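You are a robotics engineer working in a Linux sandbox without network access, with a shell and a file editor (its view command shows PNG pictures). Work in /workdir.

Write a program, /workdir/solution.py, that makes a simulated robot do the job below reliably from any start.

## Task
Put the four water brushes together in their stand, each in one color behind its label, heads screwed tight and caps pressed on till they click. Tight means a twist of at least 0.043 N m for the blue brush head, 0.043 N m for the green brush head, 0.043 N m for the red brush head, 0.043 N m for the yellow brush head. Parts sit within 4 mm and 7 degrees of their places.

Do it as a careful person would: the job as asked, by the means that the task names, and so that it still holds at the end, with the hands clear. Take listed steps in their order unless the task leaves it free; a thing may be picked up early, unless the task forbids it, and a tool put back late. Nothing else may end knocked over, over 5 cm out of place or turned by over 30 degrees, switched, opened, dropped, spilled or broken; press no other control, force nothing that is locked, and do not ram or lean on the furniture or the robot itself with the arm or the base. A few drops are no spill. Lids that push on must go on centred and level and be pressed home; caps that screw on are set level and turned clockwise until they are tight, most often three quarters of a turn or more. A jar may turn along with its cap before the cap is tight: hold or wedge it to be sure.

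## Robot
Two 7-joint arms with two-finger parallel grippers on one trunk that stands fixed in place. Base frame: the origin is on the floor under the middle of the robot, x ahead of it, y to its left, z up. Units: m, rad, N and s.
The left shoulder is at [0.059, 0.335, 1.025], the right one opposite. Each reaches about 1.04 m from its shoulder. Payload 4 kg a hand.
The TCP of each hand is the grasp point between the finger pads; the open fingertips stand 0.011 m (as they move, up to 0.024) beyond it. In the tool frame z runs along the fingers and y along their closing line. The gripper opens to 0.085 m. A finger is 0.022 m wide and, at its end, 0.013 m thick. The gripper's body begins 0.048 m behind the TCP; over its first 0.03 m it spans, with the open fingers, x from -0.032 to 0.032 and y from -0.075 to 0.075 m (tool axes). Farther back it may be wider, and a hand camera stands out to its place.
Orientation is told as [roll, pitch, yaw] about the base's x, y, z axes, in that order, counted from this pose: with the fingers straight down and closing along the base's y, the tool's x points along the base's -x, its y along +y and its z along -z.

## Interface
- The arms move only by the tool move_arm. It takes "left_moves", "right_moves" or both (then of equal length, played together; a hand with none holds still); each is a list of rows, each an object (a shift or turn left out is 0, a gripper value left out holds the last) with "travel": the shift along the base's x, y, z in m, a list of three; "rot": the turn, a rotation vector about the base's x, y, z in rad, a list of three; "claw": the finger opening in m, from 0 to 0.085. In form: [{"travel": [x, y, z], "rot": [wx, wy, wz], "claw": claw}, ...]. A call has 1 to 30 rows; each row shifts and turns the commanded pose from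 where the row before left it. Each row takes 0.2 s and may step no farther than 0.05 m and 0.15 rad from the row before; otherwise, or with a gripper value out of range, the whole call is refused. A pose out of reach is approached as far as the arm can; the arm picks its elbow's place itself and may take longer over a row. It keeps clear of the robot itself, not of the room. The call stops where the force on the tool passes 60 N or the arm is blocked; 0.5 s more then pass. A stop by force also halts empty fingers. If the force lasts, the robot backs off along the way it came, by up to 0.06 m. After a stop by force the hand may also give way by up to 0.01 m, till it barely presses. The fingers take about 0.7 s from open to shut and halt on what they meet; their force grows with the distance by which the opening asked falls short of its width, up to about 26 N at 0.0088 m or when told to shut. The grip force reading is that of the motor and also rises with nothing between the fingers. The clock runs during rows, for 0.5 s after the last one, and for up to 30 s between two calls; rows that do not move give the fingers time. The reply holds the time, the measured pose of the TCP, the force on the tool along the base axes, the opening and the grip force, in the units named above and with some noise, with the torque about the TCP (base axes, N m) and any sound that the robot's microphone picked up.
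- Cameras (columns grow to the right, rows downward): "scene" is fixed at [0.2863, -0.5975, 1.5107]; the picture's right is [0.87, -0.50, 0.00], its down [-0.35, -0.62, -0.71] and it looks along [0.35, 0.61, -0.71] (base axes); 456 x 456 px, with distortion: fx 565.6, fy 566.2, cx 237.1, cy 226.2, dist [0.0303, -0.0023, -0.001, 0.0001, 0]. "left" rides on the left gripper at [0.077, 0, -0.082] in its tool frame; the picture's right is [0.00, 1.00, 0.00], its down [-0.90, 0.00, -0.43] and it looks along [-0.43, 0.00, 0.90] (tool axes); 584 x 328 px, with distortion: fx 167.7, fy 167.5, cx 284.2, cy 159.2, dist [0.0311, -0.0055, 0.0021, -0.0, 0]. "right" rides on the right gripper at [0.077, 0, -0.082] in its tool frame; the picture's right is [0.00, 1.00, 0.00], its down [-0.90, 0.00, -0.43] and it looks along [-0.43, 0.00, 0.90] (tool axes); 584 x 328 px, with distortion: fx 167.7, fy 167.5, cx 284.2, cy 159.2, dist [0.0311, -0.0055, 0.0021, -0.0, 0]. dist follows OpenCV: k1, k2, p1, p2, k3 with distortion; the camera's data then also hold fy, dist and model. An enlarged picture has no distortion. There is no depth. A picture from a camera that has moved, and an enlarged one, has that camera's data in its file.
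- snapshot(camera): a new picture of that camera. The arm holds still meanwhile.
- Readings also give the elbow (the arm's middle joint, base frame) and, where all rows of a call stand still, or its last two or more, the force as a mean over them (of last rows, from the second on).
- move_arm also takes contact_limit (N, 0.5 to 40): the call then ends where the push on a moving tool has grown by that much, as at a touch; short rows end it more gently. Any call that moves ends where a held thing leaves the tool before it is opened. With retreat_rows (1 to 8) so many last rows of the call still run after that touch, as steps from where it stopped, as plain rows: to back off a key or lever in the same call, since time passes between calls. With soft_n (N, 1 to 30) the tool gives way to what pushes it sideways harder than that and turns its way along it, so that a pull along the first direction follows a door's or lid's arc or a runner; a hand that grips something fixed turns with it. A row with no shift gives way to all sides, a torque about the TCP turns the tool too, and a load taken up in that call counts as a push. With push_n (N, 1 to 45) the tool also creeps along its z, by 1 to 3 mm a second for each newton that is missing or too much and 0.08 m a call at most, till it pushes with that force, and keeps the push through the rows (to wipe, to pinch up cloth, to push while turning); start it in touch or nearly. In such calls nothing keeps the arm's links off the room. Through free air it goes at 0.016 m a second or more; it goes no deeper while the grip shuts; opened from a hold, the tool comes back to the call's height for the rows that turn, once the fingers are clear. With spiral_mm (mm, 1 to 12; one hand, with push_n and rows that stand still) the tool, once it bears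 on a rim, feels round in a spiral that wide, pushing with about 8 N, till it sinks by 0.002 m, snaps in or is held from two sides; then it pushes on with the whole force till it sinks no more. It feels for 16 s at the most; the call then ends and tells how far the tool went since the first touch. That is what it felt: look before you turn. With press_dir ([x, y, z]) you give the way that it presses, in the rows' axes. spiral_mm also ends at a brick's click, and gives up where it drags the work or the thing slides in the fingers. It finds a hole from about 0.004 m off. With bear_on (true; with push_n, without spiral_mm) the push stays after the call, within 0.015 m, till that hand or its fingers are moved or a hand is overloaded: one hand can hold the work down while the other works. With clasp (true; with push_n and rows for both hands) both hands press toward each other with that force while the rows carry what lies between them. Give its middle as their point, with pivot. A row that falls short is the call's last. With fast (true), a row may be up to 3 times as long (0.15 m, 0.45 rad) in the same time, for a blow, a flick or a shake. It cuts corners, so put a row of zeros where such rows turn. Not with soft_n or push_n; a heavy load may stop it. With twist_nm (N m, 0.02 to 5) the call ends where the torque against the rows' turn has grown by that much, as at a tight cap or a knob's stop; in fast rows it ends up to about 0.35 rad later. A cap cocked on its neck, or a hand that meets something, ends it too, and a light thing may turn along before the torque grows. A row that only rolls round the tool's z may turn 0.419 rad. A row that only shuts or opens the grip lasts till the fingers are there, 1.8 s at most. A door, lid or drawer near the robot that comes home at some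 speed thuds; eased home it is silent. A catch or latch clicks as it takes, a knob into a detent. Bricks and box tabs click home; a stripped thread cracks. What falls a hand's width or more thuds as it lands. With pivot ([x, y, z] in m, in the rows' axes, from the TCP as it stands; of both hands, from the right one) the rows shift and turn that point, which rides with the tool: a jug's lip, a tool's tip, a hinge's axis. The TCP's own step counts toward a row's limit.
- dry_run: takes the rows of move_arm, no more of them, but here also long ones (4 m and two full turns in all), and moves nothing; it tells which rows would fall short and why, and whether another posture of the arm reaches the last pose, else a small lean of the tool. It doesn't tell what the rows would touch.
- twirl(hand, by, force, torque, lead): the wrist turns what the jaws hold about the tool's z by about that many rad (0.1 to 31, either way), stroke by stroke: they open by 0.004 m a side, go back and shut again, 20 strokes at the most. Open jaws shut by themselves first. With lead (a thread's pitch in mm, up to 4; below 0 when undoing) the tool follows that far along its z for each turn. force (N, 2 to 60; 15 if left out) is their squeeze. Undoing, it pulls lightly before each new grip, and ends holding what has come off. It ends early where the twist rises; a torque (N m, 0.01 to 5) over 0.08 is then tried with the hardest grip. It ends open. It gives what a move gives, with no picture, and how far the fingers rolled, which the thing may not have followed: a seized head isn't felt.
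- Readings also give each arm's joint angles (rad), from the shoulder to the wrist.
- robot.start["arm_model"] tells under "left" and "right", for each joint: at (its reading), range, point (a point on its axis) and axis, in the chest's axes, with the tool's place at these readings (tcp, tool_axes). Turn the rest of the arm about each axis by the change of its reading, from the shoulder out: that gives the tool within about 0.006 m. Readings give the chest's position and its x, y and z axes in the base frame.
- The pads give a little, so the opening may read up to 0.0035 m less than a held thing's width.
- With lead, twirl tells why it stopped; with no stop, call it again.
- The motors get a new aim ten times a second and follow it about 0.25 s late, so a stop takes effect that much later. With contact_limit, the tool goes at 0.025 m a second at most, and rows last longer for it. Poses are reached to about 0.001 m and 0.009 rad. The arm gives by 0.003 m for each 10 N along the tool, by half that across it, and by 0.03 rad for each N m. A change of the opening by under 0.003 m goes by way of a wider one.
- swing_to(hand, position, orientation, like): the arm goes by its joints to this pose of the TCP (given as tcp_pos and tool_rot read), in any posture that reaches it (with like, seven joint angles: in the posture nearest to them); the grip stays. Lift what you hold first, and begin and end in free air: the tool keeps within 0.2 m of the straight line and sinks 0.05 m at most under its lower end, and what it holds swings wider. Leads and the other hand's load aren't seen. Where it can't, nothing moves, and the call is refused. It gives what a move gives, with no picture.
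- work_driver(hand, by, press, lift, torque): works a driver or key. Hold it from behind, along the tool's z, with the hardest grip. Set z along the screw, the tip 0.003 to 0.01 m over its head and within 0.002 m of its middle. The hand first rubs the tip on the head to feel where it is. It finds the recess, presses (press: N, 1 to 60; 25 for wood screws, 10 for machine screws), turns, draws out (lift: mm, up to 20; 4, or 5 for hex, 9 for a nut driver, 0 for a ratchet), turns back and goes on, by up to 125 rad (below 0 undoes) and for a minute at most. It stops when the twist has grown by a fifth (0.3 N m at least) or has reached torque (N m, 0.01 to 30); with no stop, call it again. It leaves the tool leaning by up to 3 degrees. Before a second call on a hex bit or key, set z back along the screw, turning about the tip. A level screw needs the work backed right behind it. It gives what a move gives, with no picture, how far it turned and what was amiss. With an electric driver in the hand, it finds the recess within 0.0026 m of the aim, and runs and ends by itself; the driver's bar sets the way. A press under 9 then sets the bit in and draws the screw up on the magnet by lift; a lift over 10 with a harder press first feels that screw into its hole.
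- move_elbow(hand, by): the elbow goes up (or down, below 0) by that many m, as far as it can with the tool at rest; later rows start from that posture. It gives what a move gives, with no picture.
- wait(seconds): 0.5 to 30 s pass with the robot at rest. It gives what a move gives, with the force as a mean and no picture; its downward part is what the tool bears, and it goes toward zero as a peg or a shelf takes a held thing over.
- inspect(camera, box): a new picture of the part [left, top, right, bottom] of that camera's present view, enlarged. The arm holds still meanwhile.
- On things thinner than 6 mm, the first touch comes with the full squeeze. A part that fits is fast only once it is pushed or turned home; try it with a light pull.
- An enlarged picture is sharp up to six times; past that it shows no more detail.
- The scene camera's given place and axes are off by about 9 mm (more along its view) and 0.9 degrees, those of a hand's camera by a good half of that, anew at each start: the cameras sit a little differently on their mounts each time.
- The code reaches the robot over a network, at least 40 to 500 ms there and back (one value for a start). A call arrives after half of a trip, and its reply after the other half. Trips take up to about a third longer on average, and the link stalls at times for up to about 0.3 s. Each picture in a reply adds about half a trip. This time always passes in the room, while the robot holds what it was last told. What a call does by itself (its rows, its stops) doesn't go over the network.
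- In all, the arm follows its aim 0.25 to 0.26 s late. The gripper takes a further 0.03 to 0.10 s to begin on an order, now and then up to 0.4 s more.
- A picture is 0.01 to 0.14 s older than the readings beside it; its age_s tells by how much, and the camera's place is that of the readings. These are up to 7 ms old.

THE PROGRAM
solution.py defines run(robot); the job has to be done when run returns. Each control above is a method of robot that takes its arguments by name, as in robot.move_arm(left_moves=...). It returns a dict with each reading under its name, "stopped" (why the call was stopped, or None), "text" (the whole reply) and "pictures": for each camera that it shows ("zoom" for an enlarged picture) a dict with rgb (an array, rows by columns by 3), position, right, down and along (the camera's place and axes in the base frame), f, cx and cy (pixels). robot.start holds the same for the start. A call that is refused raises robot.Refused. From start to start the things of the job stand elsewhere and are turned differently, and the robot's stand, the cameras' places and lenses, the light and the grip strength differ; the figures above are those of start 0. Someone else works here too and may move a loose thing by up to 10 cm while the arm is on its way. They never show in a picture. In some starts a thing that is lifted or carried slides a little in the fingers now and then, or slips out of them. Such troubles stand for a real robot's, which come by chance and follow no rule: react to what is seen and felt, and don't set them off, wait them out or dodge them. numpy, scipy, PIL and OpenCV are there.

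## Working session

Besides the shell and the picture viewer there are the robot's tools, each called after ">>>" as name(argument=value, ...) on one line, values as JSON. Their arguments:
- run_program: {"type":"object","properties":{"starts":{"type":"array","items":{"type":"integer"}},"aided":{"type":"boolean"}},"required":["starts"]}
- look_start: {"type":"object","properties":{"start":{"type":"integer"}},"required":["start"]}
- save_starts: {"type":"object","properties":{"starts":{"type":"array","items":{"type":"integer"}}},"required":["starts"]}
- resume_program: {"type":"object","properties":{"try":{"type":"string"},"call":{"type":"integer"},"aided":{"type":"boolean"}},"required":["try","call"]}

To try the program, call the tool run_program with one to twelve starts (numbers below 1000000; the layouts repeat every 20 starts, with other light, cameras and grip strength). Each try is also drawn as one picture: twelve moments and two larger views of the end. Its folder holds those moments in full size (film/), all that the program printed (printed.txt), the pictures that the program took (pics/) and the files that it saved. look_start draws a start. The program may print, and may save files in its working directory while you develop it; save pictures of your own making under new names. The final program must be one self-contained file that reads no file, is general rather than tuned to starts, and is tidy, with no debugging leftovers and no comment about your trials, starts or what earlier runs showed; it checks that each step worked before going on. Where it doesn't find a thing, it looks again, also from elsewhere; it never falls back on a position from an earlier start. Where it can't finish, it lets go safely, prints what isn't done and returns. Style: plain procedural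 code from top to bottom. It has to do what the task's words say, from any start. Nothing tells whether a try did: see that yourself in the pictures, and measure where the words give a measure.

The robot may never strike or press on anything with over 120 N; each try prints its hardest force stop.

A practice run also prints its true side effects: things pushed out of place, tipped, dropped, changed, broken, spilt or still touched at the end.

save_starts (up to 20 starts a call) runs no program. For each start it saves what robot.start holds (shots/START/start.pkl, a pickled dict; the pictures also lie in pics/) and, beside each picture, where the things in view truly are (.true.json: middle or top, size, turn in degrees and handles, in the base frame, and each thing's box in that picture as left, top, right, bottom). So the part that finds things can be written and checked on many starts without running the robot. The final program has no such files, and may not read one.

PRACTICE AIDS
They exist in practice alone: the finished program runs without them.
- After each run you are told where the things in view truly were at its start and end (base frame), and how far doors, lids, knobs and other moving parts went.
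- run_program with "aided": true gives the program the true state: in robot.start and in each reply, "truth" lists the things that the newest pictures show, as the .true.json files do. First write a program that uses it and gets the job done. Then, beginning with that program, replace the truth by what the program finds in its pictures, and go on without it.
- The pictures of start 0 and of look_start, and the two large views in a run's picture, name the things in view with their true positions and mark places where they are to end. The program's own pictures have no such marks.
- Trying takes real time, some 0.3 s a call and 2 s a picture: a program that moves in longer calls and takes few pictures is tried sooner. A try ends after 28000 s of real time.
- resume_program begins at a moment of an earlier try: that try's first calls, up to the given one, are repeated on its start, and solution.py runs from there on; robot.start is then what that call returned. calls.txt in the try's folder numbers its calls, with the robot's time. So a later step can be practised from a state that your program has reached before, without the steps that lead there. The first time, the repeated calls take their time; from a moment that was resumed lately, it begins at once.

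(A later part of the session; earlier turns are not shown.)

>>> run_program(starts=[32,22,23,26,28,29,30,31,35,40,38,21], aided=true)

```text
start 32: the program ran to its end; ended at 1424 s after 802 calls; force stops 0; side effects: none; picture: runs/020_start32/film.png
truly, at the start (base frame, m): water brush stand middle [0.56, -0.045, 0.781], turned -98.0 degrees; blue brush barrel middle [0.6, 0.214, 0.782], turned -3.0 degrees; green brush barrel middle [0.492, 0.22, 0.782], turned -3.0 degrees; red brush barrel middle [0.66, 0.321, 0.782], turned -3.0 degrees; yellow brush barrel middle [0.552, 0.327, 0.782], turned -3.0 degrees; blue brush head middle [0.538, -0.32, 0.792], turned 148.0 degrees; blue brush cap middle [0.613, -0.434, 0.789], turned -89.0 degrees; green brush head middle [0.523, -0.436, 0.793], turned -89.0 degrees; green brush cap middle [0.611, -0.314, 0.789], turned -89.0 degrees; red brush head middle [0.519, -0.256, 0.795], turned -89.0 degrees; red brush cap middle [0.612, -0.374, 0.789], turned -89.0 degrees; yellow brush head middle [0.522, -0.376, 0.794], turned -89.0 degrees; yellow brush cap middle [0.626, -0.247, 0.789], turned -143.0 degrees; brush head board middle [0.571, -0.345, 0.771], turned -89.0 degrees; brush barrel board middle [0.576, 0.264, 0.768], turned -93.0 degrees; watercolour set lid middle [0.834, -0.425, 0.779], turned to -0.0 degrees (shut 0.0, open 184.0)
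truly, at the end (base frame, m): water brush stand middle [0.56, -0.045, 0.781], turned -98.0 degrees; blue brush barrel middle [0.581, 0.042, 0.817], turned 80.0 degrees; green brush barrel middle [0.572, -0.017, 0.817], turned 79.0 degrees; red brush barrel middle [0.564, -0.076, 0.817], turned 81.0 degrees; yellow brush barrel middle [0.555, -0.136, 0.817], turned 80.0 degrees; blue brush head middle [0.581, 0.042, 0.878], turned -31.0 degrees; blue brush cap middle [0.581, 0.042, 0.897], turned -177.0 degrees; green brush head middle [0.572, -0.017, 0.88], turned -121.0 degrees; green brush cap middle [0.572, -0.017, 0.897], turned -166.0 degrees; red brush head middle [0.564, -0.076, 0.881], turned -48.0 degrees; red brush cap middle [0.564, -0.076, 0.897], turned 174.0 degrees; yellow brush head middle [0.555, -0.136, 0.881], turned 62.0 degrees; yellow brush cap middle [0.555, -0.136, 0.897], turned 29.0 degrees; brush head board middle [0.572, -0.345, 0.771], turned -89.0 degrees; brush barrel board middle [0.576, 0.264, 0.768], turned -93.0 degrees; empty half pan middle [0.795, -0.535, 0.767], turned -108.0 degrees
truly, parts that move: watercolour set lid turns from 0 (shut) to 184 (open) degrees: -0 at the start, -0 to -0 on the way, -0 at the end
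[ 619.2] green head: it left the fingers
[ 707.5] green head: it needs another grip to be turned
[1423.7] All four brushes are together.

start 22: the program ran to its end; ended at 1383 s after 772 calls; force stops 0; side effects: none; picture: runs/020_start22/film.png
truly, at the start (base frame, m): water brush stand middle [0.556, 0.04, 0.781], turned -93.0 degrees; blue brush barrel middle [0.604, 0.302, 0.782], turned 1.0 degrees; green brush barrel middle [0.496, 0.3, 0.782], turned 1.0 degrees; red brush barrel middle [0.656, 0.413, 0.782], turned 1.0 degrees; yellow brush barrel middle [0.548, 0.411, 0.782], turned 1.0 degrees; blue brush head middle [0.529, -0.229, 0.792], turned -90.0 degrees; blue brush cap middle [0.603, -0.352, 0.789], turned 134.0 degrees; green brush head middle [0.528, -0.349, 0.793], turned -90.0 degrees; green brush cap middle [0.602, -0.245, 0.789], turned 155.0 degrees; red brush head middle [0.529, -0.169, 0.795], turned -90.0 degrees; red brush cap middle [0.619, -0.29, 0.789], turned -90.0 degrees; yellow brush head middle [0.517, -0.306, 0.794], turned -78.0 degrees; yellow brush cap middle [0.619, -0.17, 0.789], turned -90.0 degrees; brush head board middle [0.579, -0.26, 0.771], turned -90.0 degrees; brush barrel board middle [0.576, 0.35, 0.768], turned -89.0 degrees; water brush leaflet middle [0.822, 0.05, 0.895], turned -90.0 degrees
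truly, at the end (base frame, m): water brush stand middle [0.556, 0.041, 0.781], turned -93.0 degrees; blue brush barrel middle [0.569, 0.13, 0.817], turned 85.0 degrees; green brush barrel middle [0.565, 0.07, 0.817], turned 85.0 degrees; red brush barrel middle [0.562, 0.01, 0.817], turned 85.0 degrees; yellow brush barrel middle [0.559, -0.05, 0.817], turned 85.0 degrees; blue brush head middle [0.569, 0.13, 0.878], turned 4.0 degrees; blue brush cap middle [0.569, 0.13, 0.897], turned -90.0 degrees; green brush head middle [0.565, 0.07, 0.88], turned 135.0 degrees; green brush cap middle [0.565, 0.07, 0.897], turned -16.0 degrees; red brush head middle [0.562, 0.01, 0.881], turned 84.0 degrees; red brush cap middle [0.562, 0.01, 0.897], turned -161.0 degrees; yellow brush head middle [0.559, -0.05, 0.881], turned 129.0 degrees; yellow brush cap middle [0.559, -0.05, 0.897], turned 77.0 degrees; brush barrel board middle [0.576, 0.35, 0.768], turned -89.0 degrees; brush head board middle [0.579, -0.26, 0.771], turned -90.0 degrees; empty half pan middle [0.795, -0.435, 0.767], turned -108.0 degrees
truly, parts that move: watercolour set lid turns from 0 (shut) to 184 (open) degrees: -0 at the start, -0 to -0 on the way, -0 at the end
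[1382.6] All four brushes are together.

start 23: the program ran to its end; ended at 1372 s after 746 calls; force stops 0; side effects: none; picture: runs/020_start23/film.png
truly, at the start (base frame, m): water brush stand middle [0.555, 0.009, 0.781], turned -83.0 degrees; blue brush barrel middle [0.555, 0.251, 0.782], turned 0.0 degrees; green brush barrel middle [0.447, 0.251, 0.782], turned 0.0 degrees; red brush barrel middle [0.609, 0.361, 0.782], turned 0.0 degrees; yellow brush barrel middle [0.501, 0.361, 0.782], turned 0.0 degrees; blue brush head middle [0.478, -0.256, 0.792], turned -96.0 degrees; blue brush cap middle [0.556, -0.385, 0.789], turned -96.0 degrees; green brush head middle [0.466, -0.376, 0.793], turned -96.0 degrees; green brush cap middle [0.568, -0.265, 0.789], turned -96.0 degrees; red brush head middle [0.484, -0.197, 0.795], turned -96.0 degrees; red brush cap middle [0.562, -0.325, 0.789], turned -96.0 degrees; yellow brush head middle [0.472, -0.316, 0.794], turned -96.0 degrees; yellow brush cap middle [0.574, -0.205, 0.789], turned -96.0 degrees; brush head board middle [0.525, -0.291, 0.771], turned -96.0 degrees; brush barrel board middle [0.528, 0.3, 0.768], turned -90.0 degrees; water brush leaflet middle [0.772, 0.0, 0.895], turned -90.0 degrees
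truly, at the end (base frame, m): water brush stand middle [0.556, 0.015, 0.781], turned -82.0 degrees; blue brush barrel middle [0.551, 0.105, 0.817], turned 97.0 degrees; green brush barrel middle [0.56, 0.045, 0.817], turned 97.0 degrees; red brush barrel middle [0.568, -0.014, 0.817], turned 98.0 degrees; yellow brush barrel middle [0.577, -0.073, 0.817], turned 97.0 degrees; blue brush head middle [0.551, 0.105, 0.878], turned 81.0 degrees; blue brush cap middle [0.551, 0.105, 0.897], turned -148.0 degrees; green brush head middle [0.56, 0.045, 0.88], turned -39.0 degrees; green brush cap middle [0.56, 0.045, 0.897], turned -157.0 degrees; red brush head middle [0.568, -0.014, 0.881], turned 93.0 degrees; red brush cap middle [0.568, -0.014, 0.897], turned -159.0 degrees; yellow brush head middle [0.577, -0.073, 0.881], turned -169.0 degrees; yellow brush cap middle [0.577, -0.073, 0.897], turned 73.0 degrees; brush barrel board middle [0.528, 0.3, 0.768], turned -90.0 degrees; brush head board middle [0.525, -0.291, 0.771], turned -96.0 degrees; empty half pan middle [0.745, -0.485, 0.767], turned -108.0 degrees
truly, parts that move: watercolour set lid turns from 0 (shut) to 184 (open) degrees: -0 at the start, -0 to -0 on the way, -0 at the end
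[1372.0] All four brushes are together.

start 26: the program ran to its end; ended at 1360 s after 737 calls; force stops 0; side effects: none; picture: runs/020_start26/film.png
truly, at the start (base frame, m): water brush stand middle [0.581, -0.06, 0.781], turned -91.0 degrees; blue brush barrel middle [0.545, 0.192, 0.782], turned -3.0 degrees; green brush barrel middle [0.437, 0.197, 0.782], turned -3.0 degrees; red brush barrel middle [0.604, 0.299, 0.782], turned -3.0 degrees; yellow brush barrel middle [0.496, 0.304, 0.782], turned -3.0 degrees; blue brush head middle [0.477, -0.324, 0.792], turned -87.0 degrees; blue brush cap middle [0.582, -0.429, 0.789], turned -65.0 degrees; green brush head middle [0.483, -0.444, 0.793], turned -87.0 degrees; green brush cap middle [0.567, -0.319, 0.789], turned -87.0 degrees; red brush head middle [0.48, -0.28, 0.795], turned 86.0 degrees; red brush cap middle [0.57, -0.379, 0.789], turned -87.0 degrees; yellow brush head middle [0.48, -0.384, 0.794], turned -87.0 degrees; yellow brush cap middle [0.564, -0.259, 0.789], turned -87.0 degrees; brush head board middle [0.529, -0.351, 0.771], turned -87.0 degrees; brush barrel board middle [0.52, 0.242, 0.768], turned -93.0 degrees; water brush leaflet middle [0.772, -0.05, 0.895], turned -90.0 degrees
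truly, at the end (base frame, m): water brush stand middle [0.581, -0.06, 0.781], turned -91.0 degrees; blue brush barrel middle [0.59, 0.031, 0.817], turned 87.0 degrees; green brush barrel middle [0.589, -0.03, 0.817], turned 88.0 degrees; red brush barrel middle [0.588, -0.09, 0.817], turned 87.0 degrees; yellow brush barrel middle [0.587, -0.15, 0.817], turned 87.0 degrees; blue brush head middle [0.59, 0.031, 0.878], turned 102.0 degrees; blue brush cap middle [0.59, 0.031, 0.897], turned -136.0 degrees; green brush head middle [0.589, -0.03, 0.88], turned -50.0 degrees; green brush cap middle [0.589, -0.03, 0.897], turned -148.0 degrees; red brush head middle [0.588, -0.09, 0.881], turned -75.0 degrees; red brush cap middle [0.588, -0.09, 0.897], turned -157.0 degrees; yellow brush head middle [0.587, -0.15, 0.881], turned 50.0 degrees; yellow brush cap middle [0.587, -0.15, 0.897], turned 71.0 degrees; brush head board middle [0.528, -0.351, 0.771], turned -87.0 degrees; brush barrel board middle [0.52, 0.242, 0.768], turned -93.0 degrees; watercolour set lid middle [0.784, -0.425, 0.779], turned to -0.0 degrees (shut 0.0, open 184.0)
truly, parts that move: watercolour set lid turns from 0 (shut) to 184 (open) degrees: -0 at the start, -0 to -0 on the way, -0 at the end
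[1359.7] All four brushes are together.

start 28: the program ran to its end; ended at 1570 s after 833 calls; force stops 0; side effects: none; picture: runs/020_start28/film.png
truly, at the start (base frame, m): water brush stand middle [0.674, 0.001, 0.781], turned -92.0 degrees; blue brush barrel middle [0.706, 0.264, 0.782], turned -2.0 degrees; green brush barrel middle [0.598, 0.268, 0.782], turned -2.0 degrees; red brush barrel middle [0.763, 0.373, 0.782], turned -2.0 degrees; yellow brush barrel middle [0.655, 0.376, 0.782], turned -2.0 degrees; blue brush head middle [0.628, -0.27, 0.792], turned -90.0 degrees; blue brush cap middle [0.718, -0.39, 0.789], turned -90.0 degrees; green brush head middle [0.628, -0.39, 0.793], turned -90.0 degrees; green brush cap middle [0.718, -0.27, 0.789], turned -90.0 degrees; red brush head middle [0.628, -0.21, 0.795], turned -90.0 degrees; red brush cap middle [0.718, -0.33, 0.789], turned -90.0 degrees; yellow brush head middle [0.628, -0.33, 0.794], turned -90.0 degrees; yellow brush cap middle [0.718, -0.21, 0.789], turned -90.0 degrees; brush head board middle [0.678, -0.3, 0.771], turned -90.0 degrees; brush barrel board middle [0.68, 0.314, 0.768], turned -92.0 degrees
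truly, at the end (base frame, m): water brush stand middle [0.674, 0.002, 0.781], turned -92.0 degrees; blue brush barrel middle [0.685, 0.092, 0.817], turned 85.0 degrees; green brush barrel middle [0.683, 0.032, 0.817], turned 87.0 degrees; red brush barrel middle [0.681, -0.028, 0.817], turned 86.0 degrees; yellow brush barrel middle [0.679, -0.088, 0.817], turned 86.0 degrees; blue brush head middle [0.685, 0.092, 0.878], turned -135.0 degrees; blue brush cap middle [0.685, 0.092, 0.897], turned 48.0 degrees; green brush head middle [0.683, 0.032, 0.88], turned -113.0 degrees; green brush cap middle [0.683, 0.032, 0.897], turned 20.0 degrees; red brush head middle [0.681, -0.028, 0.881], turned -4.0 degrees; red brush cap middle [0.681, -0.028, 0.897], turned -41.0 degrees; yellow brush head middle [0.679, -0.088, 0.881], turned 152.0 degrees; yellow brush cap middle [0.679, -0.088, 0.897], turned 79.0 degrees; brush barrel board middle [0.68, 0.314, 0.768], turned -92.0 degrees; brush head board middle [0.678, -0.3, 0.771], turned -90.0 degrees
truly, parts that move: watercolour set lid turns from 0 (shut) to 184 (open) degrees: -0 at the start, -0 to -0 on the way, -0 at the end
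[1569.8] All four brushes are together.

start 29: the program ran to its end; ended at 1227 s after 719 calls; force stops 0; side effects: none; picture: runs/020_start29/film.png
truly, at the start (base frame, m): water brush stand middle [0.534, 0.044, 0.781], turned -76.0 degrees; blue brush barrel middle [0.54, 0.297, 0.782], turned -5.0 degrees; green brush barrel middle [0.433, 0.306, 0.782], turned -5.0 degrees; red brush barrel middle [0.604, 0.401, 0.782], turned -5.0 degrees; yellow brush barrel middle [0.497, 0.411, 0.782], turned -5.0 degrees; blue brush head middle [0.478, -0.22, 0.792], turned -90.0 degrees; blue brush cap middle [0.568, -0.34, 0.789], turned -90.0 degrees; green brush head middle [0.478, -0.34, 0.793], turned -90.0 degrees; green brush cap middle [0.568, -0.22, 0.789], turned -90.0 degrees; red brush head middle [0.461, -0.173, 0.795], turned 56.0 degrees; red brush cap middle [0.568, -0.28, 0.789], turned -90.0 degrees; yellow brush head middle [0.478, -0.28, 0.794], turned -90.0 degrees; yellow brush cap middle [0.572, -0.174, 0.789], turned 6.0 degrees; brush head board middle [0.528, -0.25, 0.771], turned -90.0 degrees; watercolour set lid middle [0.784, -0.325, 0.779], turned to -0.0 degrees (shut 0.0, open 184.0); empty half pan middle [0.745, -0.435, 0.767], turned -108.0 degrees
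truly, at the end (base frame, m): water brush stand middle [0.534, 0.044, 0.781], turned -76.0 degrees; blue brush barrel middle [0.52, 0.133, 0.817], turned 102.0 degrees; green brush barrel middle [0.535, 0.075, 0.817], turned 102.0 degrees; red brush barrel middle [0.55, 0.016, 0.817], turned 103.0 degrees; yellow brush barrel middle [0.564, -0.041, 0.817], turned 102.0 degrees; blue brush head middle [0.52, 0.133, 0.878], turned 98.0 degrees; blue brush cap middle [0.52, 0.133, 0.897], turned -136.0 degrees; green brush head middle [0.535, 0.075, 0.88], turned 133.0 degrees; green brush cap middle [0.535, 0.075, 0.897], turned -128.0 degrees; red brush head middle [0.55, 0.016, 0.881], turned -110.0 degrees; red brush cap middle [0.55, 0.016, 0.897], turned -43.0 degrees; yellow brush head middle [0.564, -0.041, 0.881], turned 33.0 degrees; yellow brush cap middle [0.564, -0.041, 0.897], turned -41.0 degrees; brush barrel board middle [0.518, 0.348, 0.768], turned -95.0 degrees; brush head board middle [0.528, -0.25, 0.771], turned -90.0 degrees; empty half pan middle [0.745, -0.435, 0.767], turned -108.0 degrees
truly, parts that move: watercolour set lid turns from 0 (shut) to 184 (open) degrees: -0 at the start, -0 to -0 on the way, -0 at the end
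[ 583.2] green head: it is not to be made out between the fingers
[1227.2] All four brushes are together.

start 30: the program ran to its end; ended at 1485 s after 763 calls; force stops 0; side effects: none; picture: runs/020_start30/film.png
truly, at the start (base frame, m): water brush stand middle [0.594, -0.013, 0.781], turned -88.0 degrees; blue brush barrel middle [0.603, 0.246, 0.782], turned 3.0 degrees; green brush barrel middle [0.495, 0.24, 0.782], turned 3.0 degrees; red brush barrel middle [0.651, 0.359, 0.782], turned 3.0 degrees; yellow brush barrel middle [0.544, 0.353, 0.782], turned 3.0 degrees; blue brush head middle [0.528, -0.27, 0.792], turned -90.0 degrees; blue brush cap middle [0.633, -0.381, 0.789], turned -96.0 degrees; green brush head middle [0.528, -0.39, 0.793], turned -90.0 degrees; green brush cap middle [0.618, -0.27, 0.789], turned -90.0 degrees; red brush head middle [0.528, -0.21, 0.795], turned -90.0 degrees; red brush cap middle [0.617, -0.344, 0.789], turned -130.0 degrees; yellow brush head middle [0.528, -0.33, 0.794], turned -90.0 degrees; yellow brush cap middle [0.618, -0.21, 0.789], turned -90.0 degrees; brush barrel board middle [0.574, 0.293, 0.768], turned -87.0 degrees; brush head board middle [0.578, -0.3, 0.771], turned -90.0 degrees; water brush leaflet middle [0.822, 0.0, 0.895], turned -90.0 degrees
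truly, at the end (base frame, m): water brush stand middle [0.594, -0.013, 0.781], turned -88.0 degrees; blue brush barrel middle [0.598, 0.078, 0.817], turned 90.0 degrees; green brush barrel middle [0.6, 0.017, 0.817], turned 90.0 degrees; red brush barrel middle [0.603, -0.043, 0.817], turned 90.0 degrees; yellow brush barrel middle [0.605, -0.103, 0.817], turned 90.0 degrees; blue brush head middle [0.598, 0.078, 0.878], turned 79.0 degrees; blue brush cap middle [0.599, 0.078, 0.897], turned 24.0 degrees; green brush head middle [0.601, 0.017, 0.88], turned 149.0 degrees; green brush cap middle [0.601, 0.017, 0.897], turned 92.0 degrees; red brush head middle [0.603, -0.043, 0.881], turned 91.0 degrees; red brush cap middle [0.603, -0.043, 0.897], turned 131.0 degrees; yellow brush head middle [0.605, -0.103, 0.881], turned 51.0 degrees; yellow brush cap middle [0.605, -0.103, 0.897], turned 71.0 degrees; brush head board middle [0.577, -0.3, 0.771], turned -90.0 degrees; brush barrel board middle [0.574, 0.293, 0.768], turned -87.0 degrees; empty half pan middle [0.795, -0.485, 0.767], turned -108.0 degrees
truly, parts that move: watercolour set lid turns from 0 (shut) to 184 (open) degrees: -0 at the start, -0 to -0 on the way, -0 at the end
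[1484.7] All four brushes are together.

start 31: the program ran to its end; ended at 1469 s after 837 calls; force stops 0; side effects: none; picture: runs/020_start31/film.png
truly, at the start (base frame, m): water brush stand middle [0.683, -0.002, 0.781], turned -103.0 degrees; blue brush barrel middle [0.688, 0.257, 0.782], turned 0.0 degrees; green brush barrel middle [0.58, 0.257, 0.782], turned 0.0 degrees; red brush barrel middle [0.741, 0.368, 0.782], turned 0.0 degrees; yellow brush barrel middle [0.633, 0.367, 0.782], turned 0.0 degrees; blue brush head middle [0.628, -0.27, 0.792], turned -90.0 degrees; blue brush cap middle [0.718, -0.39, 0.789], turned -90.0 degrees; green brush head middle [0.628, -0.39, 0.793], turned -90.0 degrees; green brush cap middle [0.677, -0.251, 0.775], turned 65.0 degrees; red brush head middle [0.61, -0.212, 0.795], turned -21.0 degrees; red brush cap middle [0.718, -0.33, 0.789], turned -90.0 degrees; yellow brush head middle [0.628, -0.33, 0.794], turned -90.0 degrees; yellow brush cap middle [0.715, -0.229, 0.789], turned -73.0 degrees; brush barrel board middle [0.661, 0.306, 0.768], turned -90.0 degrees; brush head board middle [0.678, -0.3, 0.771], turned -90.0 degrees
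truly, at the end (base frame, m): water brush stand middle [0.674, -0.012, 0.781], turned -104.0 degrees; blue brush barrel middle [0.703, 0.074, 0.817], turned 76.0 degrees; green brush barrel middle [0.689, 0.015, 0.817], turned 77.0 degrees; red brush barrel middle [0.675, -0.043, 0.817], turned 75.0 degrees; yellow brush barrel middle [0.66, -0.102, 0.817], turned 74.0 degrees; blue brush head middle [0.703, 0.074, 0.878], turned 88.0 degrees; blue brush cap middle [0.703, 0.073, 0.897], turned -64.0 degrees; green brush head middle [0.689, 0.015, 0.88], turned -115.0 degrees; green brush cap middle [0.689, 0.015, 0.897], turned 31.0 degrees; red brush head middle [0.675, -0.043, 0.881], turned -65.0 degrees; red brush cap middle [0.675, -0.043, 0.897], turned 17.0 degrees; yellow brush head middle [0.66, -0.102, 0.881], turned -146.0 degrees; yellow brush cap middle [0.66, -0.102, 0.897], turned 92.0 degrees; brush barrel board middle [0.661, 0.306, 0.768], turned -90.0 degrees; brush head board middle [0.678, -0.3, 0.771], turned -90.0 degrees
truly, parts that move: watercolour set lid turns from 0 (shut) to 184 (open) degrees: -0 at the start, -0 to -0 on the way, -0 at the end
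[1468.6] All four brushes are together.

start 35: the program ran to its end; ended at 1294 s after 776 calls; force stops 0; side effects: none; picture: runs/020_start35/film.png
truly, at the start (base frame, m): water brush stand middle [0.659, -0.004, 0.781], turned -90.0 degrees; blue brush barrel middle [0.651, 0.266, 0.782], turned -4.0 degrees; green brush barrel middle [0.544, 0.274, 0.782], turned -4.0 degrees; red brush barrel middle [0.713, 0.372, 0.782], turned -4.0 degrees; yellow brush barrel middle [0.606, 0.38, 0.782], turned -4.0 degrees; blue brush head middle [0.573, -0.284, 0.792], turned -135.0 degrees; blue brush cap middle [0.663, -0.385, 0.789], turned -89.0 degrees; green brush head middle [0.583, -0.371, 0.793], turned -35.0 degrees; green brush cap middle [0.661, -0.265, 0.789], turned -89.0 degrees; red brush head middle [0.57, -0.207, 0.795], turned -89.0 degrees; red brush cap middle [0.662, -0.325, 0.789], turned -89.0 degrees; yellow brush head middle [0.572, -0.327, 0.794], turned -89.0 degrees; yellow brush cap middle [0.66, -0.205, 0.789], turned -89.0 degrees; brush head board middle [0.622, -0.296, 0.771], turned -89.0 degrees; brush barrel board middle [0.628, 0.317, 0.768], turned -94.0 degrees
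truly, at the end (base frame, m): water brush stand middle [0.562, -0.003, 0.781], turned -91.0 degrees; blue brush barrel middle [0.572, 0.087, 0.817], turned 87.0 degrees; green brush barrel middle [0.57, 0.026, 0.817], turned 87.0 degrees; red brush barrel middle [0.569, -0.034, 0.817], turned 87.0 degrees; yellow brush barrel middle [0.568, -0.094, 0.817], turned 87.0 degrees; blue brush head middle [0.572, 0.087, 0.878], turned -85.0 degrees; blue brush cap middle [0.572, 0.087, 0.897], turned -170.0 degrees; green brush head middle [0.57, 0.026, 0.88], turned 2.0 degrees; green brush cap middle [0.57, 0.026, 0.897], turned -138.0 degrees; red brush head middle [0.569, -0.034, 0.881], turned 76.0 degrees; red brush cap middle [0.569, -0.034, 0.897], turned -168.0 degrees; yellow brush head middle [0.568, -0.094, 0.881], turned 97.0 degrees; yellow brush cap middle [0.568, -0.094, 0.897], turned 81.0 degrees; brush barrel board middle [0.628, 0.317, 0.768], turned -94.0 degrees; brush head board middle [0.621, -0.296, 0.771], turned -89.0 degrees
truly, parts that move: watercolour set lid turns from 0 (shut) to 184 (open) degrees: -0 at the start, -0 to -0 on the way, -0 at the end
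[1293.8] All four brushes are together.

start 40: the program ran to its end; ended at 1641 s after 978 calls; force stops 0; side effects: none; picture: runs/020_start40/film.png
truly, at the start (base frame, m): water brush stand middle [0.628, 0.061, 0.781], turned 107.0 degrees; blue brush barrel middle [0.649, 0.319, 0.782], turned -3.0 degrees; green brush barrel middle [0.541, 0.324, 0.782], turned -3.0 degrees; red brush barrel middle [0.708, 0.426, 0.782], turned -3.0 degrees; yellow brush barrel middle [0.6, 0.431, 0.782], turned -3.0 degrees; blue brush head middle [0.578, -0.22, 0.792], turned -90.0 degrees; blue brush cap middle [0.663, -0.324, 0.789], turned 8.0 degrees; green brush head middle [0.578, -0.34, 0.793], turned -90.0 degrees; green brush cap middle [0.668, -0.22, 0.789], turned -90.0 degrees; red brush head middle [0.578, -0.16, 0.795], turned -90.0 degrees; red brush cap middle [0.668, -0.28, 0.789], turned -90.0 degrees; yellow brush head middle [0.584, -0.296, 0.794], turned -77.0 degrees; yellow brush cap middle [0.668, -0.16, 0.789], turned -90.0 degrees; brush head board middle [0.628, -0.25, 0.771], turned -90.0 degrees; brush barrel board middle [0.624, 0.369, 0.768], turned -93.0 degrees; water brush leaflet middle [0.872, 0.05, 0.895], turned -90.0 degrees
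truly, at the end (base frame, m): water brush stand middle [0.63, 0.064, 0.781], turned 107.0 degrees; blue brush barrel middle [0.649, -0.024, 0.817], turned 105.0 degrees; green brush barrel middle [0.631, 0.033, 0.817], turned 106.0 degrees; red brush barrel middle [0.613, 0.09, 0.817], turned 105.0 degrees; yellow brush barrel middle [0.595, 0.148, 0.817], turned 105.0 degrees; blue brush head middle [0.649, -0.024, 0.878], turned -16.0 degrees; blue brush cap middle [0.649, -0.024, 0.897], turned -165.0 degrees; green brush head middle [0.631, 0.033, 0.88], turned 76.0 degrees; green brush cap middle [0.631, 0.033, 0.897], turned -32.0 degrees; red brush head middle [0.613, 0.09, 0.881], turned -28.0 degrees; red brush cap middle [0.613, 0.09, 0.897], turned -17.0 degrees; yellow brush head middle [0.595, 0.148, 0.881], turned -101.0 degrees; yellow brush cap middle [0.595, 0.148, 0.897], turned 17.0 degrees; brush barrel board middle [0.624, 0.369, 0.768], turned -93.0 degrees; brush head board middle [0.628, -0.25, 0.771], turned -90.0 degrees; empty half pan middle [0.845, -0.435, 0.767], turned -108.0 degrees
truly, parts that move: watercolour set lid turns from 0 (shut) to 184 (open) degrees: -0 at the start, -0 to -0 on the way, -0 at the end
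[ 903.3] blue head: it left the fingers
[ 944.0] blue head: it has been moved
[1059.9] blue head: it is not to be seen
[1134.3] blue head: it is not to be seen
[1239.4] blue head: it did not go into its place
[1640.9] All four brushes are together.

start 38: the program ran to its end; ended at 1342 s after 756 calls; force stops 0; side effects: none; picture: runs/020_start38/film.png
truly, at the start (base frame, m): water brush stand middle [0.559, -0.001, 0.781], turned 111.0 degrees; blue brush barrel middle [0.601, 0.253, 0.782], turned -1.0 degrees; green brush barrel middle [0.493, 0.254, 0.782], turned -1.0 degrees; red brush barrel middle [0.656, 0.362, 0.782], turned -1.0 degrees; yellow brush barrel middle [0.548, 0.364, 0.782], turned -1.0 degrees; blue brush head middle [0.528, -0.27, 0.792], turned -90.0 degrees; blue brush cap middle [0.618, -0.39, 0.789], turned -90.0 degrees; green brush head middle [0.514, -0.388, 0.793], turned -134.0 degrees; green brush cap middle [0.618, -0.27, 0.789], turned -90.0 degrees; red brush head middle [0.528, -0.21, 0.795], turned -90.0 degrees; red brush cap middle [0.602, -0.331, 0.789], turned -3.0 degrees; yellow brush head middle [0.528, -0.33, 0.794], turned -90.0 degrees; yellow brush cap middle [0.608, -0.195, 0.789], turned -66.0 degrees; brush head board middle [0.578, -0.3, 0.771], turned -90.0 degrees; brush barrel board middle [0.574, 0.302, 0.768], turned -91.0 degrees; water brush leaflet middle [0.822, 0.0, 0.895], turned -90.0 degrees
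truly, at the end (base frame, m): water brush stand middle [0.559, -0.001, 0.781], turned 111.0 degrees; blue brush barrel middle [0.584, -0.088, 0.817], turned 109.0 degrees; green brush barrel middle [0.563, -0.032, 0.817], turned 109.0 degrees; red brush barrel middle [0.541, 0.024, 0.817], turned 110.0 degrees; yellow brush barrel middle [0.519, 0.08, 0.817], turned 109.0 degrees; blue brush head middle [0.584, -0.088, 0.878], turned 50.0 degrees; blue brush cap middle [0.584, -0.088, 0.897], turned 70.0 degrees; green brush head middle [0.563, -0.032, 0.88], turned 154.0 degrees; green brush cap middle [0.563, -0.032, 0.897], turned -59.0 degrees; red brush head middle [0.541, 0.024, 0.881], turned 120.0 degrees; red brush cap middle [0.541, 0.024, 0.897], turned -100.0 degrees; yellow brush head middle [0.519, 0.08, 0.881], turned -180.0 degrees; yellow brush cap middle [0.519, 0.08, 0.897], turned -94.0 degrees; brush barrel board middle [0.574, 0.302, 0.768], turned -91.0 degrees; brush head board middle [0.578, -0.3, 0.771], turned -90.0 degrees; empty half pan middle [0.795, -0.485, 0.767], turned -108.0 degrees
truly, parts that move: watercolour set lid turns from 0 (shut) to 184 (open) degrees: -0 at the start, -0 to -0 on the way, -0 at the end
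[1341.7] All four brushes are together.

start 21: the program ran to its end; ended at 1428 s after 769 calls; force stops 0; side effects: none; picture: runs/020_start21/film.png
truly, at the start (base frame, m): water brush stand middle [0.625, -0.061, 0.781], turned -95.0 degrees; blue brush barrel middle [0.603, 0.182, 0.782], turned -3.0 degrees; green brush barrel middle [0.495, 0.187, 0.782], turned -3.0 degrees; red brush barrel middle [0.662, 0.289, 0.782], turned -3.0 degrees; yellow brush barrel middle [0.554, 0.294, 0.782], turned -3.0 degrees; blue brush head middle [0.514, -0.341, 0.792], turned 70.0 degrees; blue brush cap middle [0.594, -0.455, 0.789], turned -18.0 degrees; green brush head middle [0.522, -0.452, 0.793], turned -90.0 degrees; green brush cap middle [0.612, -0.333, 0.789], turned -90.0 degrees; red brush head middle [0.523, -0.272, 0.795], turned -90.0 degrees; red brush cap middle [0.612, -0.393, 0.789], turned -90.0 degrees; yellow brush head middle [0.522, -0.392, 0.794], turned -90.0 degrees; yellow brush cap middle [0.613, -0.273, 0.789], turned -90.0 degrees; brush barrel board middle [0.578, 0.232, 0.768], turned -93.0 degrees; brush head board middle [0.572, -0.362, 0.771], turned -90.0 degrees; water brush leaflet middle [0.822, -0.05, 0.895], turned -90.0 degrees
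truly, at the end (base frame, m): water brush stand middle [0.625, -0.061, 0.781], turned -95.0 degrees; blue brush barrel middle [0.64, 0.028, 0.817], turned 83.0 degrees; green brush barrel middle [0.635, -0.032, 0.817], turned 83.0 degrees; red brush barrel middle [0.63, -0.092, 0.817], turned 82.0 degrees; yellow brush barrel middle [0.625, -0.152, 0.817], turned 83.0 degrees; blue brush head middle [0.64, 0.028, 0.878], turned -137.0 degrees; blue brush cap middle [0.64, 0.028, 0.897], turned 106.0 degrees; green brush head middle [0.635, -0.032, 0.88], turned -57.0 degrees; green brush cap middle [0.635, -0.032, 0.897], turned 85.0 degrees; red brush head middle [0.63, -0.092, 0.881], turned 92.0 degrees; red brush cap middle [0.63, -0.092, 0.897], turned -165.0 degrees; yellow brush head middle [0.625, -0.152, 0.881], turned 54.0 degrees; yellow brush cap middle [0.625, -0.152, 0.897], turned 64.0 degrees; brush head board middle [0.572, -0.362, 0.771], turned -90.0 degrees; brush barrel board middle [0.578, 0.232, 0.768], turned -93.0 degrees; empty half pan middle [0.795, -0.535, 0.767], turned -108.0 degrees
truly, parts that move: watercolour set lid turns from 0 (shut) to 184 (open) degrees: -0 at the start, -0 to -0 on the way, -0 at the end
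[1427.9] All four brushes are together.
```

```bash
cd /workdir; for s in 35 31 23; do echo == $s; grep "# fit_stand\|# calibrate" runs/020_start$s/log.txt | awk '{k=$0; sub(/.*\], \[/,"",k); t=$0; n=split(t,a,"],"); key=a[n-1] a[n]; if (key!=last) print; last=key}' | cut -c1-170; done
```

```text
== 35
[ 105.0]    # calibrate (2.7s) ('left', [2.5, -5.3, -2.5, 3.1, -0.9, -4.0, 5.2], [562.8, -3.2, 802.0], -91.06, ['blue', 'green', 'red', 'yellow'])
[ 165.0]    # calibrate (1.3s) ('right', [2.3, 3.3, 4.7, -2.6, -3.1, 0.3, -6.4], [562.4, -3.3, 802.5], -91.22, ['blue', 'green', 'red', 'yellow'])
[ 189.7]    # fit_stand (0.1s) (True, [0.94], [562.3, -2.8, 802.5], -91.03, [0.562, -0.003, 0.781], -91.0)
[ 230.8]    # fit_stand (0.1s) (True, [0.94, 0.89], [562.1, -2.7, 802.5], -91.01, [0.562, -0.003, 0.781], -91.0)
[ 243.1]    # fit_stand (0.1s) (True, [0.9], [561.9, -2.0, 802.5], -91.03, [0.562, -0.003, 0.781], -91.0)
[ 255.6]    # fit_stand (0.2s) (True, [0.93], [562.3, -2.8, 802.5], -91.16, [0.562, -0.003, 0.781], -91.0)
[ 297.1]    # fit_stand (0.2s) (True, [0.92, 0.78], [562.3, -2.9, 802.5], -91.14, [0.562, -0.003, 0.781], -91.0)
[ 311.5]    # fit_stand (0.1s) (True, [0.81], [562.3, -3.2, 802.5], -91.3, [0.562, -0.003, 0.781], -91.0)
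[ 324.0]    # fit_stand (0.2s) (True, [0.93], [562.1, -3.0, 802.5], -91.17, [0.562, -0.003, 0.781], -91.0)
[ 368.9]    # fit_stand (0.2s) (True, [0.93, 0.67], [562.1, -3.0, 802.5], -91.16, [0.562, -0.003, 0.781], -91.0)
[ 380.9]    # fit_stand (0.1s) (True, [0.67], [561.9, -3.3, 802.5], -91.28, [0.562, -0.003, 0.781], -91.0)
[ 385.5]    # fit_stand (0.1s) (True, [0.93], [562.5, -3.5, 802.5], -91.16, [0.562, -0.003, 0.781], -91.0)
[ 431.6]    # fit_stand (0.2s) (True, [0.93, 0.75], [562.4, -3.4, 802.5], -91.18, [0.562, -0.003, 0.781], -91.0)
[ 445.4]    # fit_stand (0.2s) (True, [0.82], [561.3, -3.3, 802.5], -91.69, [0.562, -0.003, 0.781], -91.0)
[ 467.4]    # fit_stand (0.2s) (True, [0.9], [562.1, -3.1, 802.5], -91.28, [0.562, -0.003, 0.781], -91.0)
[ 507.0]    # fit_stand (0.2s) (True, [0.88, 0.47], [562.1, -3.0, 802.5], -91.38, [0.562, -0.003, 0.781], -91.0)
[ 603.9]    # fit_stand (0.2s) (True, [0.88], [563.6, -1.8, 802.5], -90.85, [0.562, -0.003, 0.781], -91.0)
[ 613.6]    # fit_stand (0.1s) (True, [0.95], [562.6, -2.9, 802.5], -91.38, [0.562, -0.003, 0.781], -91.0)
[ 649.0]    # fit_stand (0.2s) (True, [0.94, 0.77], [562.5, -2.8, 802.5], -91.31, [0.562, -0.003, 0.781], -91.0)
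[ 749.0]    # fit_stand (0.1s) (True, [0.86], [562.1, -2.3, 802.5], -91.23, [0.562, -0.003, 0.781], -91.0)
[ 757.1]    # fit_stand (0.1s) (True, [0.9], [563.0, -2.6, 802.5], -91.27, [0.562, -0.003, 0.781], -91.0)
[ 792.8]    # fit_stand (0.2s) (True, [0.89, 0.63], [562.9, -2.4, 802.5], -91.28, [0.562, -0.003, 0.781], -91.0)
[ 889.9]    # fit_stand (0.1s) (True, [0.85], [562.3, -2.2, 802.5], -91.21, [0.562, -0.003, 0.781], -91.0)
[ 898.2]    # fit_stand (0.1s) (True, [0.91], [563.0, -2.6, 802.5], -91.29, [0.562, -0.003, 0.781], -91.0)
[ 937.6]    # fit_stand (0.2s) (True, [0.91, 0.84], [562.9, -2.5, 802.5], -91.28, [0.562, -0.003, 0.781], -91.0)
[1029.5]    # fit_stand (0.1s) (True, [0.86], [562.6, -2.3, 802.5], -91.09, [0.562, -0.003, 0.781], -91.0)
[1045.0]    # fit_stand (0.2s) (True, [0.94], [562.1, -3.0, 802.5], -91.34, [0.562, -0.003, 0.781], -91.0)
[1083.7]    # fit_stand (0.2s) (True, [0.94, 0.79], [562.0, -2.8, 802.5], -91.28, [0.562, -0.003, 0.781], -91.0)
[1094.0]    # fit_stand (0.1s) (True, [0.84], [561.8, -1.8, 802.5], -91.17, [0.562, -0.003, 0.781], -91.0)
[1101.9]    # fit_stand (0.2s) (True, [0.89], [562.0, -3.1, 802.5], -91.23, [0.562, -0.003, 0.781], -91.0)
[1131.9]    # fit_stand (0.2s) (True, [0.88, 0.86], [562.0, -2.8, 802.5], -91.2, [0.562, -0.003, 0.781], -91.0)
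[1143.2]    # fit_stand (0.1s) (True, [0.87], [562.2, -2.2, 802.5], -91.09, [0.562, -0.003, 0.781], -91.0)
[1151.6]    # fit_stand (0.2s) (True, [0.88], [562.5, -3.2, 802.5], -91.24, [0.562, -0.003, 0.781], -91.0)
[1181.5]    # fit_stand (0.3s) (True, [0.86, 0.82], [562.4, -2.9, 802.5], -91.22, [0.562, -0.003, 0.781], -91.0)
[1193.6]    # fit_stand (0.2s) (True, [0.86], [562.2, -2.5, 802.5], -91.09, [0.562, -0.003, 0.781], -91.0)
[1201.5]    # fit_stand (0.2s) (True, [0.87], [562.4, -3.8, 802.5], -91.24, [0.562, -0.003, 0.781], -91.0)
[1237.6]    # fit_stand (0.2s) (True, [0.76, 0.77], [562.2, -2.9, 802.5], -91.22, [0.562, -0.003, 0.781], -91.0)
[1252.2]    # fit_stand (0.1s) (True, [0.84], [561.8, -2.4, 802.5], -91.05, [0.562, -0.003, 0.781], -91.0)
[1259.4]    # fit_stand (0.1s) (True, [0.87], [562.5, -3.6, 802.5], -91.24, [0.562, -0.003, 0.781], -91.0)
[1271.8]    # fit_stand (0.1s) (True, [0.89], [562.7, -2.7, 802.5], -91.25, [0.562, -0.003, 0.781], -91.0)
[1274.5]    # fit_stand (0.1s) (True, [0.9], [562.6, -3.1, 802.5], -91.32, [0.562, -0.003, 0.781], -91.0)
[1278.0]    # fit_stand (0.2s) (True, [0.91], [561.8, -2.9, 802.5], -91.29, [0.562, -0.003, 0.781], -91.0)
== 31
[  51.7]    # calibrate (1.3s) ('left', [-1.5, -4.8, 11.5, -7.7, 4.9, 2.1, -4.1], [683.4, -2.2, 802.0], -103.59, ['blue', 'green', 'red', 'yellow'])
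[ 106.3]    # calibrate (1.2s) ('right', [-0.4, 2.2, -10.7, -3.1, -3.6, 0.8, 4.6], [683.3, -2.2, 802.1], -103.59, ['blue', 'green', 'red', 'yellow'])
[ 131.2]    # fit_stand (0.1s) (True, [0.93], [683.3, -2.1, 802.1], -103.54, [0.683, -0.002, 0.781], -103.0)
[ 177.5]    # fit_stand (0.1s) (True, [0.89, 0.59], [683.0, -1.9, 802.1], -103.58, [0.683, -0.002, 0.781], -103.0)
[ 193.4]    # fit_stand (0.1s) (True, [0.93], [683.2, -0.2, 802.1], -103.68, [0.683, -0.002, 0.781], -103.0)
[ 207.1]    # fit_stand (0.1s) (True, [0.9], [683.0, -2.1, 802.1], -103.54, [0.683, -0.002, 0.781], -103.0)
[ 256.0]    # fit_stand (0.3s) (True, [0.87, 0.82], [682.9, -2.1, 802.1], -103.8, [0.683, -0.002, 0.781], -103.0)
[ 269.3]    # fit_stand (0.1s) (True, [0.82], [682.6, -1.5, 802.1], -103.92, [0.683, -0.002, 0.781], -103.0)
[ 283.1]    # fit_stand (0.1s) (True, [0.9], [683.2, -2.1, 802.1], -103.66, [0.683, -0.002, 0.781], -103.0)
[ 332.4]    # fit_stand (0.2s) (True, [0.9, 0.73], [683.2, -2.1, 802.1], -103.7, [0.683, -0.002, 0.781], -103.0)
[ 345.1]    # fit_stand (0.1s) (True, [0.75], [683.1, -2.1, 802.1], -103.98, [0.683, -0.002, 0.781], -103.0)
[ 348.8]    # fit_stand (0.1s) (True, [0.92], [683.2, -2.3, 802.1], -103.68, [0.683, -0.002, 0.781], -103.0)
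[ 399.6]    # fit_stand (0.1s) (True, [0.91, 0.56], [683.1, -2.2, 802.1], -103.66, [0.683, -0.002, 0.781], -103.0)
[ 412.6]    # fit_stand (0.1s) (True, [0.78], [682.0, -1.5, 802.1], -104.24, [0.683, -0.002, 0.781], -103.0)
[ 416.5]    # fit_stand (0.1s) (True, [0.86], [683.0, -2.2, 802.1], -103.55, [0.683, -0.002, 0.781], -103.0)
[ 460.6]    # fit_stand (0.2s) (True, [0.82, 0.82], [682.6, -2.2, 802.1], -103.71, [0.683, -0.002, 0.781], -103.0)
[ 618.0]    # fit_stand (0.2s) (True, [0.85], [682.6, -2.0, 802.1], -103.66, [0.683, -0.002, 0.781], -104.0)
[ 626.8]    # fit_stand (0.1s) (True, [0.92], [683.2, -2.1, 802.1], -103.59, [0.683, -0.002, 0.781], -104.0)
[ 663.4]    # fit_stand (0.2s) (True, [0.92, 0.87], [683.2, -2.2, 802.1], -103.61, [0.683, -0.002, 0.781], -104.0)
[ 803.2]    # fit_stand (0.1s) (True, [0.87], [682.8, -2.2, 802.1], -103.65, [0.683, -0.002, 0.781], -104.0)
[ 812.2]    # fit_stand (0.1s) (True, [0.96], [674.3, -11.9, 802.1], -103.65, [0.674, -0.012, 0.781], -104.0)
[ 960.6]    # fit_stand (0.1s) (True, [0.88], [673.7, -12.9, 802.1], -103.69, [0.674, -0.012, 0.781], -104.0)
[1039.2]    # fit_stand (0.2s) (True, [0.9, 0.82], [674.0, -12.7, 802.1], -103.68, [0.674, -0.012, 0.781], -104.0)
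[1173.1]    # fit_stand (0.2s) (True, [0.86], [674.3, -12.6, 802.1], -103.72, [0.674, -0.012, 0.781], -104.0)
[1179.8]    # fit_stand (0.2s) (True, [0.85], [673.9, -12.9, 802.1], -103.64, [0.674, -0.012, 0.781], -104.0)
[1212.1]    # fit_stand (0.2s) (True, [0.84, 0.82], [673.8, -12.6, 802.1], -103.79, [0.674, -0.012, 0.781], -104.0)
[1237.7]    # fit_stand (0.2s) (True, [0.89], [674.1, -12.6, 802.1], -103.65, [0.674, -0.012, 0.781], -104.0)
[1281.9]    # fit_stand (0.2s) (True, [0.88, 0.81], [674.0, -12.6, 802.1], -103.67, [0.674, -0.012, 0.781], -104.0)
[1293.8]    # fit_stand (0.1s) (True, [0.84], [673.9, -12.5, 802.1], -103.78, [0.674, -0.012, 0.781], -104.0)
[1306.6]    # fit_stand (0.1s) (True, [0.9], [674.3, -12.4, 802.1], -103.7, [0.674, -0.012, 0.781], -104.0)
[1350.8]    # fit_stand (0.2s) (True, [0.89, 0.81], [674.1, -12.5, 802.1], -103.65, [0.674, -0.012, 0.781], -104.0)
[1362.7]    # fit_stand (0.1s) (True, [0.85], [673.6, -12.8, 802.1], -103.68, [0.674, -0.012, 0.781], -104.0)
[1369.2]    # fit_stand (0.1s) (True, [0.89], [674.1, -12.7, 802.1], -103.66, [0.674, -0.012, 0.781], -104.0)
[1424.3]    # fit_stand (0.1s) (True, [0.84], [674.0, -12.3, 802.1], -103.64, [0.674, -0.012, 0.781], -104.0)
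[1432.6]    # fit_stand (0.1s) (True, [0.89], [674.1, -12.7, 802.1], -103.68, [0.674, -0.012, 0.781], -104.0)
[1435.5]    # fit_stand (0.1s) (True, [0.87], [674.2, -13.0, 802.1], -103.67, [0.674, -0.012, 0.781], -104.0)
[1438.8]    # fit_stand (0.1s) (True, [0.86], [673.8, -13.0, 802.1], -103.65, [0.674, -0.012, 0.781], -104.0)
[1457.0]    # fit_stand (0.1s) (True, [0.92], [674.2, -12.4, 802.1], -103.78, [0.674, -0.012, 0.781], -104.0)
== 23
[  61.6]    # calibrate (1.4s) ('left', [-7.0, -2.9, -9.9, -7.7, 7.6, -14.2, -4.8], [555.8, 9.5, 802.1], -82.52, ['blue', 'green', 'red', 'yellow'])
[ 124.7]    # calibrate (1.3s) ('right', [1.7, -0.0, -0.3, 4.8, 0.0, -1.4, 1.5], [556.0, 9.5, 802.0], -82.67, ['blue', 'green', 'red', 'yellow'])
[ 150.3]    # fit_stand (0.1s) (True, [0.93], [555.7, 9.6, 802.0], -82.35, [0.555, 0.009, 0.781], -83.0)
[ 191.0]    # fit_stand (0.2s) (True, [0.93, 0.81], [555.7, 9.6, 802.0], -82.59, [0.555, 0.009, 0.781], -83.0)
[ 202.2]    # fit_stand (0.1s) (True, [0.85], [555.7, 10.2, 802.0], -82.71, [0.555, 0.009, 0.781], -83.0)
[ 215.1]    # fit_stand (0.1s) (True, [0.95], [555.7, 9.3, 802.0], -82.41, [0.555, 0.009, 0.781], -83.0)
[ 256.4]    # fit_stand (0.1s) (True, [0.94, 0.88], [555.7, 9.2, 802.0], -82.52, [0.555, 0.009, 0.781], -83.0)
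[ 267.6]    # fit_stand (0.1s) (True, [0.88], [555.9, 9.3, 802.0], -82.65, [0.555, 0.009, 0.781], -83.0)
[ 280.6]    # fit_stand (0.1s) (True, [0.94], [556.2, 9.4, 802.0], -82.47, [0.555, 0.009, 0.781], -83.0)
[ 321.1]    # fit_stand (0.2s) (True, [0.93, 0.89], [555.9, 9.1, 802.0], -82.66, [0.555, 0.009, 0.781], -83.0)
[ 350.1]    # fit_stand (0.1s) (True, [0.94], [556.4, 8.8, 802.0], -82.43, [0.555, 0.009, 0.781], -83.0)
[ 400.2]    # fit_stand (0.2s) (True, [0.89, 0.92], [556.0, 9.5, 802.0], -82.6, [0.555, 0.009, 0.781], -83.0)
[ 412.5]    # fit_stand (0.1s) (True, [0.93], [555.8, 9.6, 802.0], -82.67, [0.555, 0.009, 0.781], -83.0)
[ 437.3]    # fit_stand (0.1s) (True, [0.94], [555.3, 9.5, 802.0], -82.77, [0.555, 0.009, 0.781], -83.0)
[ 485.2]    # fit_stand (0.2s) (True, [0.93, 0.78], [555.3, 9.4, 802.0], -82.7, [0.555, 0.009, 0.781], -83.0)
[ 582.1]    # fit_stand (0.1s) (True, [0.92], [555.9, 8.6, 802.0], -82.5, [0.556, 0.01, 0.781], -83.0)
[ 592.0]    # fit_stand (0.1s) (True, [0.93], [555.8, 9.5, 802.0], -82.87, [0.556, 0.01, 0.781], -83.0)
[ 630.7]    # fit_stand (0.2s) (True, [0.93, 0.9], [555.9, 9.5, 802.0], -82.86, [0.556, 0.01, 0.781], -83.0)
[ 758.3]    # fit_stand (0.1s) (True, [0.91], [555.8, 9.8, 802.0], -82.68, [0.556, 0.01, 0.781], -83.0)
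[ 766.7]    # fit_stand (0.1s) (True, [0.93], [556.0, 9.6, 802.0], -82.79, [0.556, 0.01, 0.781], -83.0)
[ 806.4]    # fit_stand (0.2s) (True, [0.92, 0.92], [556.0, 9.4, 802.0], -82.75, [0.556, 0.01, 0.781], -83.0)
[ 925.4]    # fit_stand (0.1s) (True, [0.92], [555.9, 9.2, 802.0], -82.67, [0.556, 0.01, 0.781], -83.0)
[ 935.6]    # fit_stand (0.1s) (True, [0.86], [556.2, 9.3, 802.0], -82.8, [0.556, 0.01, 0.781], -83.0)
[ 983.3]    # fit_stand (0.2s) (True, [0.86, 0.83], [556.1, 9.5, 802.0], -82.78, [0.556, 0.01, 0.781], -83.0)
[1088.5]    # fit_stand (0.1s) (True, [0.86], [555.9, 9.7, 802.0], -82.69, [0.556, 0.01, 0.781], -83.0)
[1103.0]    # fit_stand (0.1s) (True, [0.91], [556.1, 15.0, 802.0], -81.87, [0.556, 0.015, 0.781], -82.0)
[1141.6]    # fit_stand (0.2s) (True, [0.87, 0.84], [556.3, 14.8, 802.0], -81.9, [0.556, 0.015, 0.781], -82.0)
[1157.6]    # fit_stand (0.2s) (True, [0.9], [556.9, 14.5, 802.0], -81.72, [0.556, 0.015, 0.781], -82.0)
[1166.0]    # fit_stand (0.2s) (True, [0.9], [556.3, 15.0, 802.0], -81.87, [0.556, 0.015, 0.781], -82.0)
[1198.8]    # fit_stand (0.2s) (True, [0.9, 0.89], [556.2, 15.1, 802.0], -81.82, [0.556, 0.015, 0.781], -82.0)
[1214.9]    # fit_stand (0.2s) (True, [0.9], [556.1, 15.3, 802.0], -81.74, [0.556, 0.015, 0.781], -82.0)
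[1223.3]    # fit_stand (0.1s) (True, [0.92], [556.5, 15.5, 802.0], -81.82, [0.556, 0.015, 0.781], -82.0)
[1266.1]    # fit_stand (0.2s) (True, [0.86], [556.3, 14.7, 802.0], -81.78, [0.556, 0.015, 0.781], -82.0)
[1274.2]    # fit_stand (0.1s) (True, [0.86], [556.4, 14.6, 802.0], -81.82, [0.556, 0.015, 0.781], -82.0)
[1308.7]    # fit_stand (0.2s) (True, [0.86, 0.83], [556.4, 14.6, 802.0], -81.81, [0.556, 0.015, 0.781], -82.0)
[1324.0]    # fit_stand (0.1s) (True, [0.83], [556.3, 14.5, 802.0], -81.77, [0.556, 0.015, 0.781], -82.0)
[1337.1]    # fit_stand (0.1s) (True, [0.85], [556.4, 14.6, 802.0], -81.82, [0.556, 0.015, 0.781], -82.0)
[1350.1]    # fit_stand (0.1s) (True, [0.92], [556.5, 15.0, 802.0], -81.79, [0.556, 0.015, 0.781], -82.0)
[1353.2]    # fit_stand (0.2s) (True, [0.9], [556.6, 14.9, 802.0], -81.87, [0.556, 0.015, 0.781], -82.0)
[1357.1]    # fit_stand (0.2s) (True, [0.93], [556.0, 14.9, 802.0], -81.96, [0.556, 0.015, 0.781], -82.0)
```

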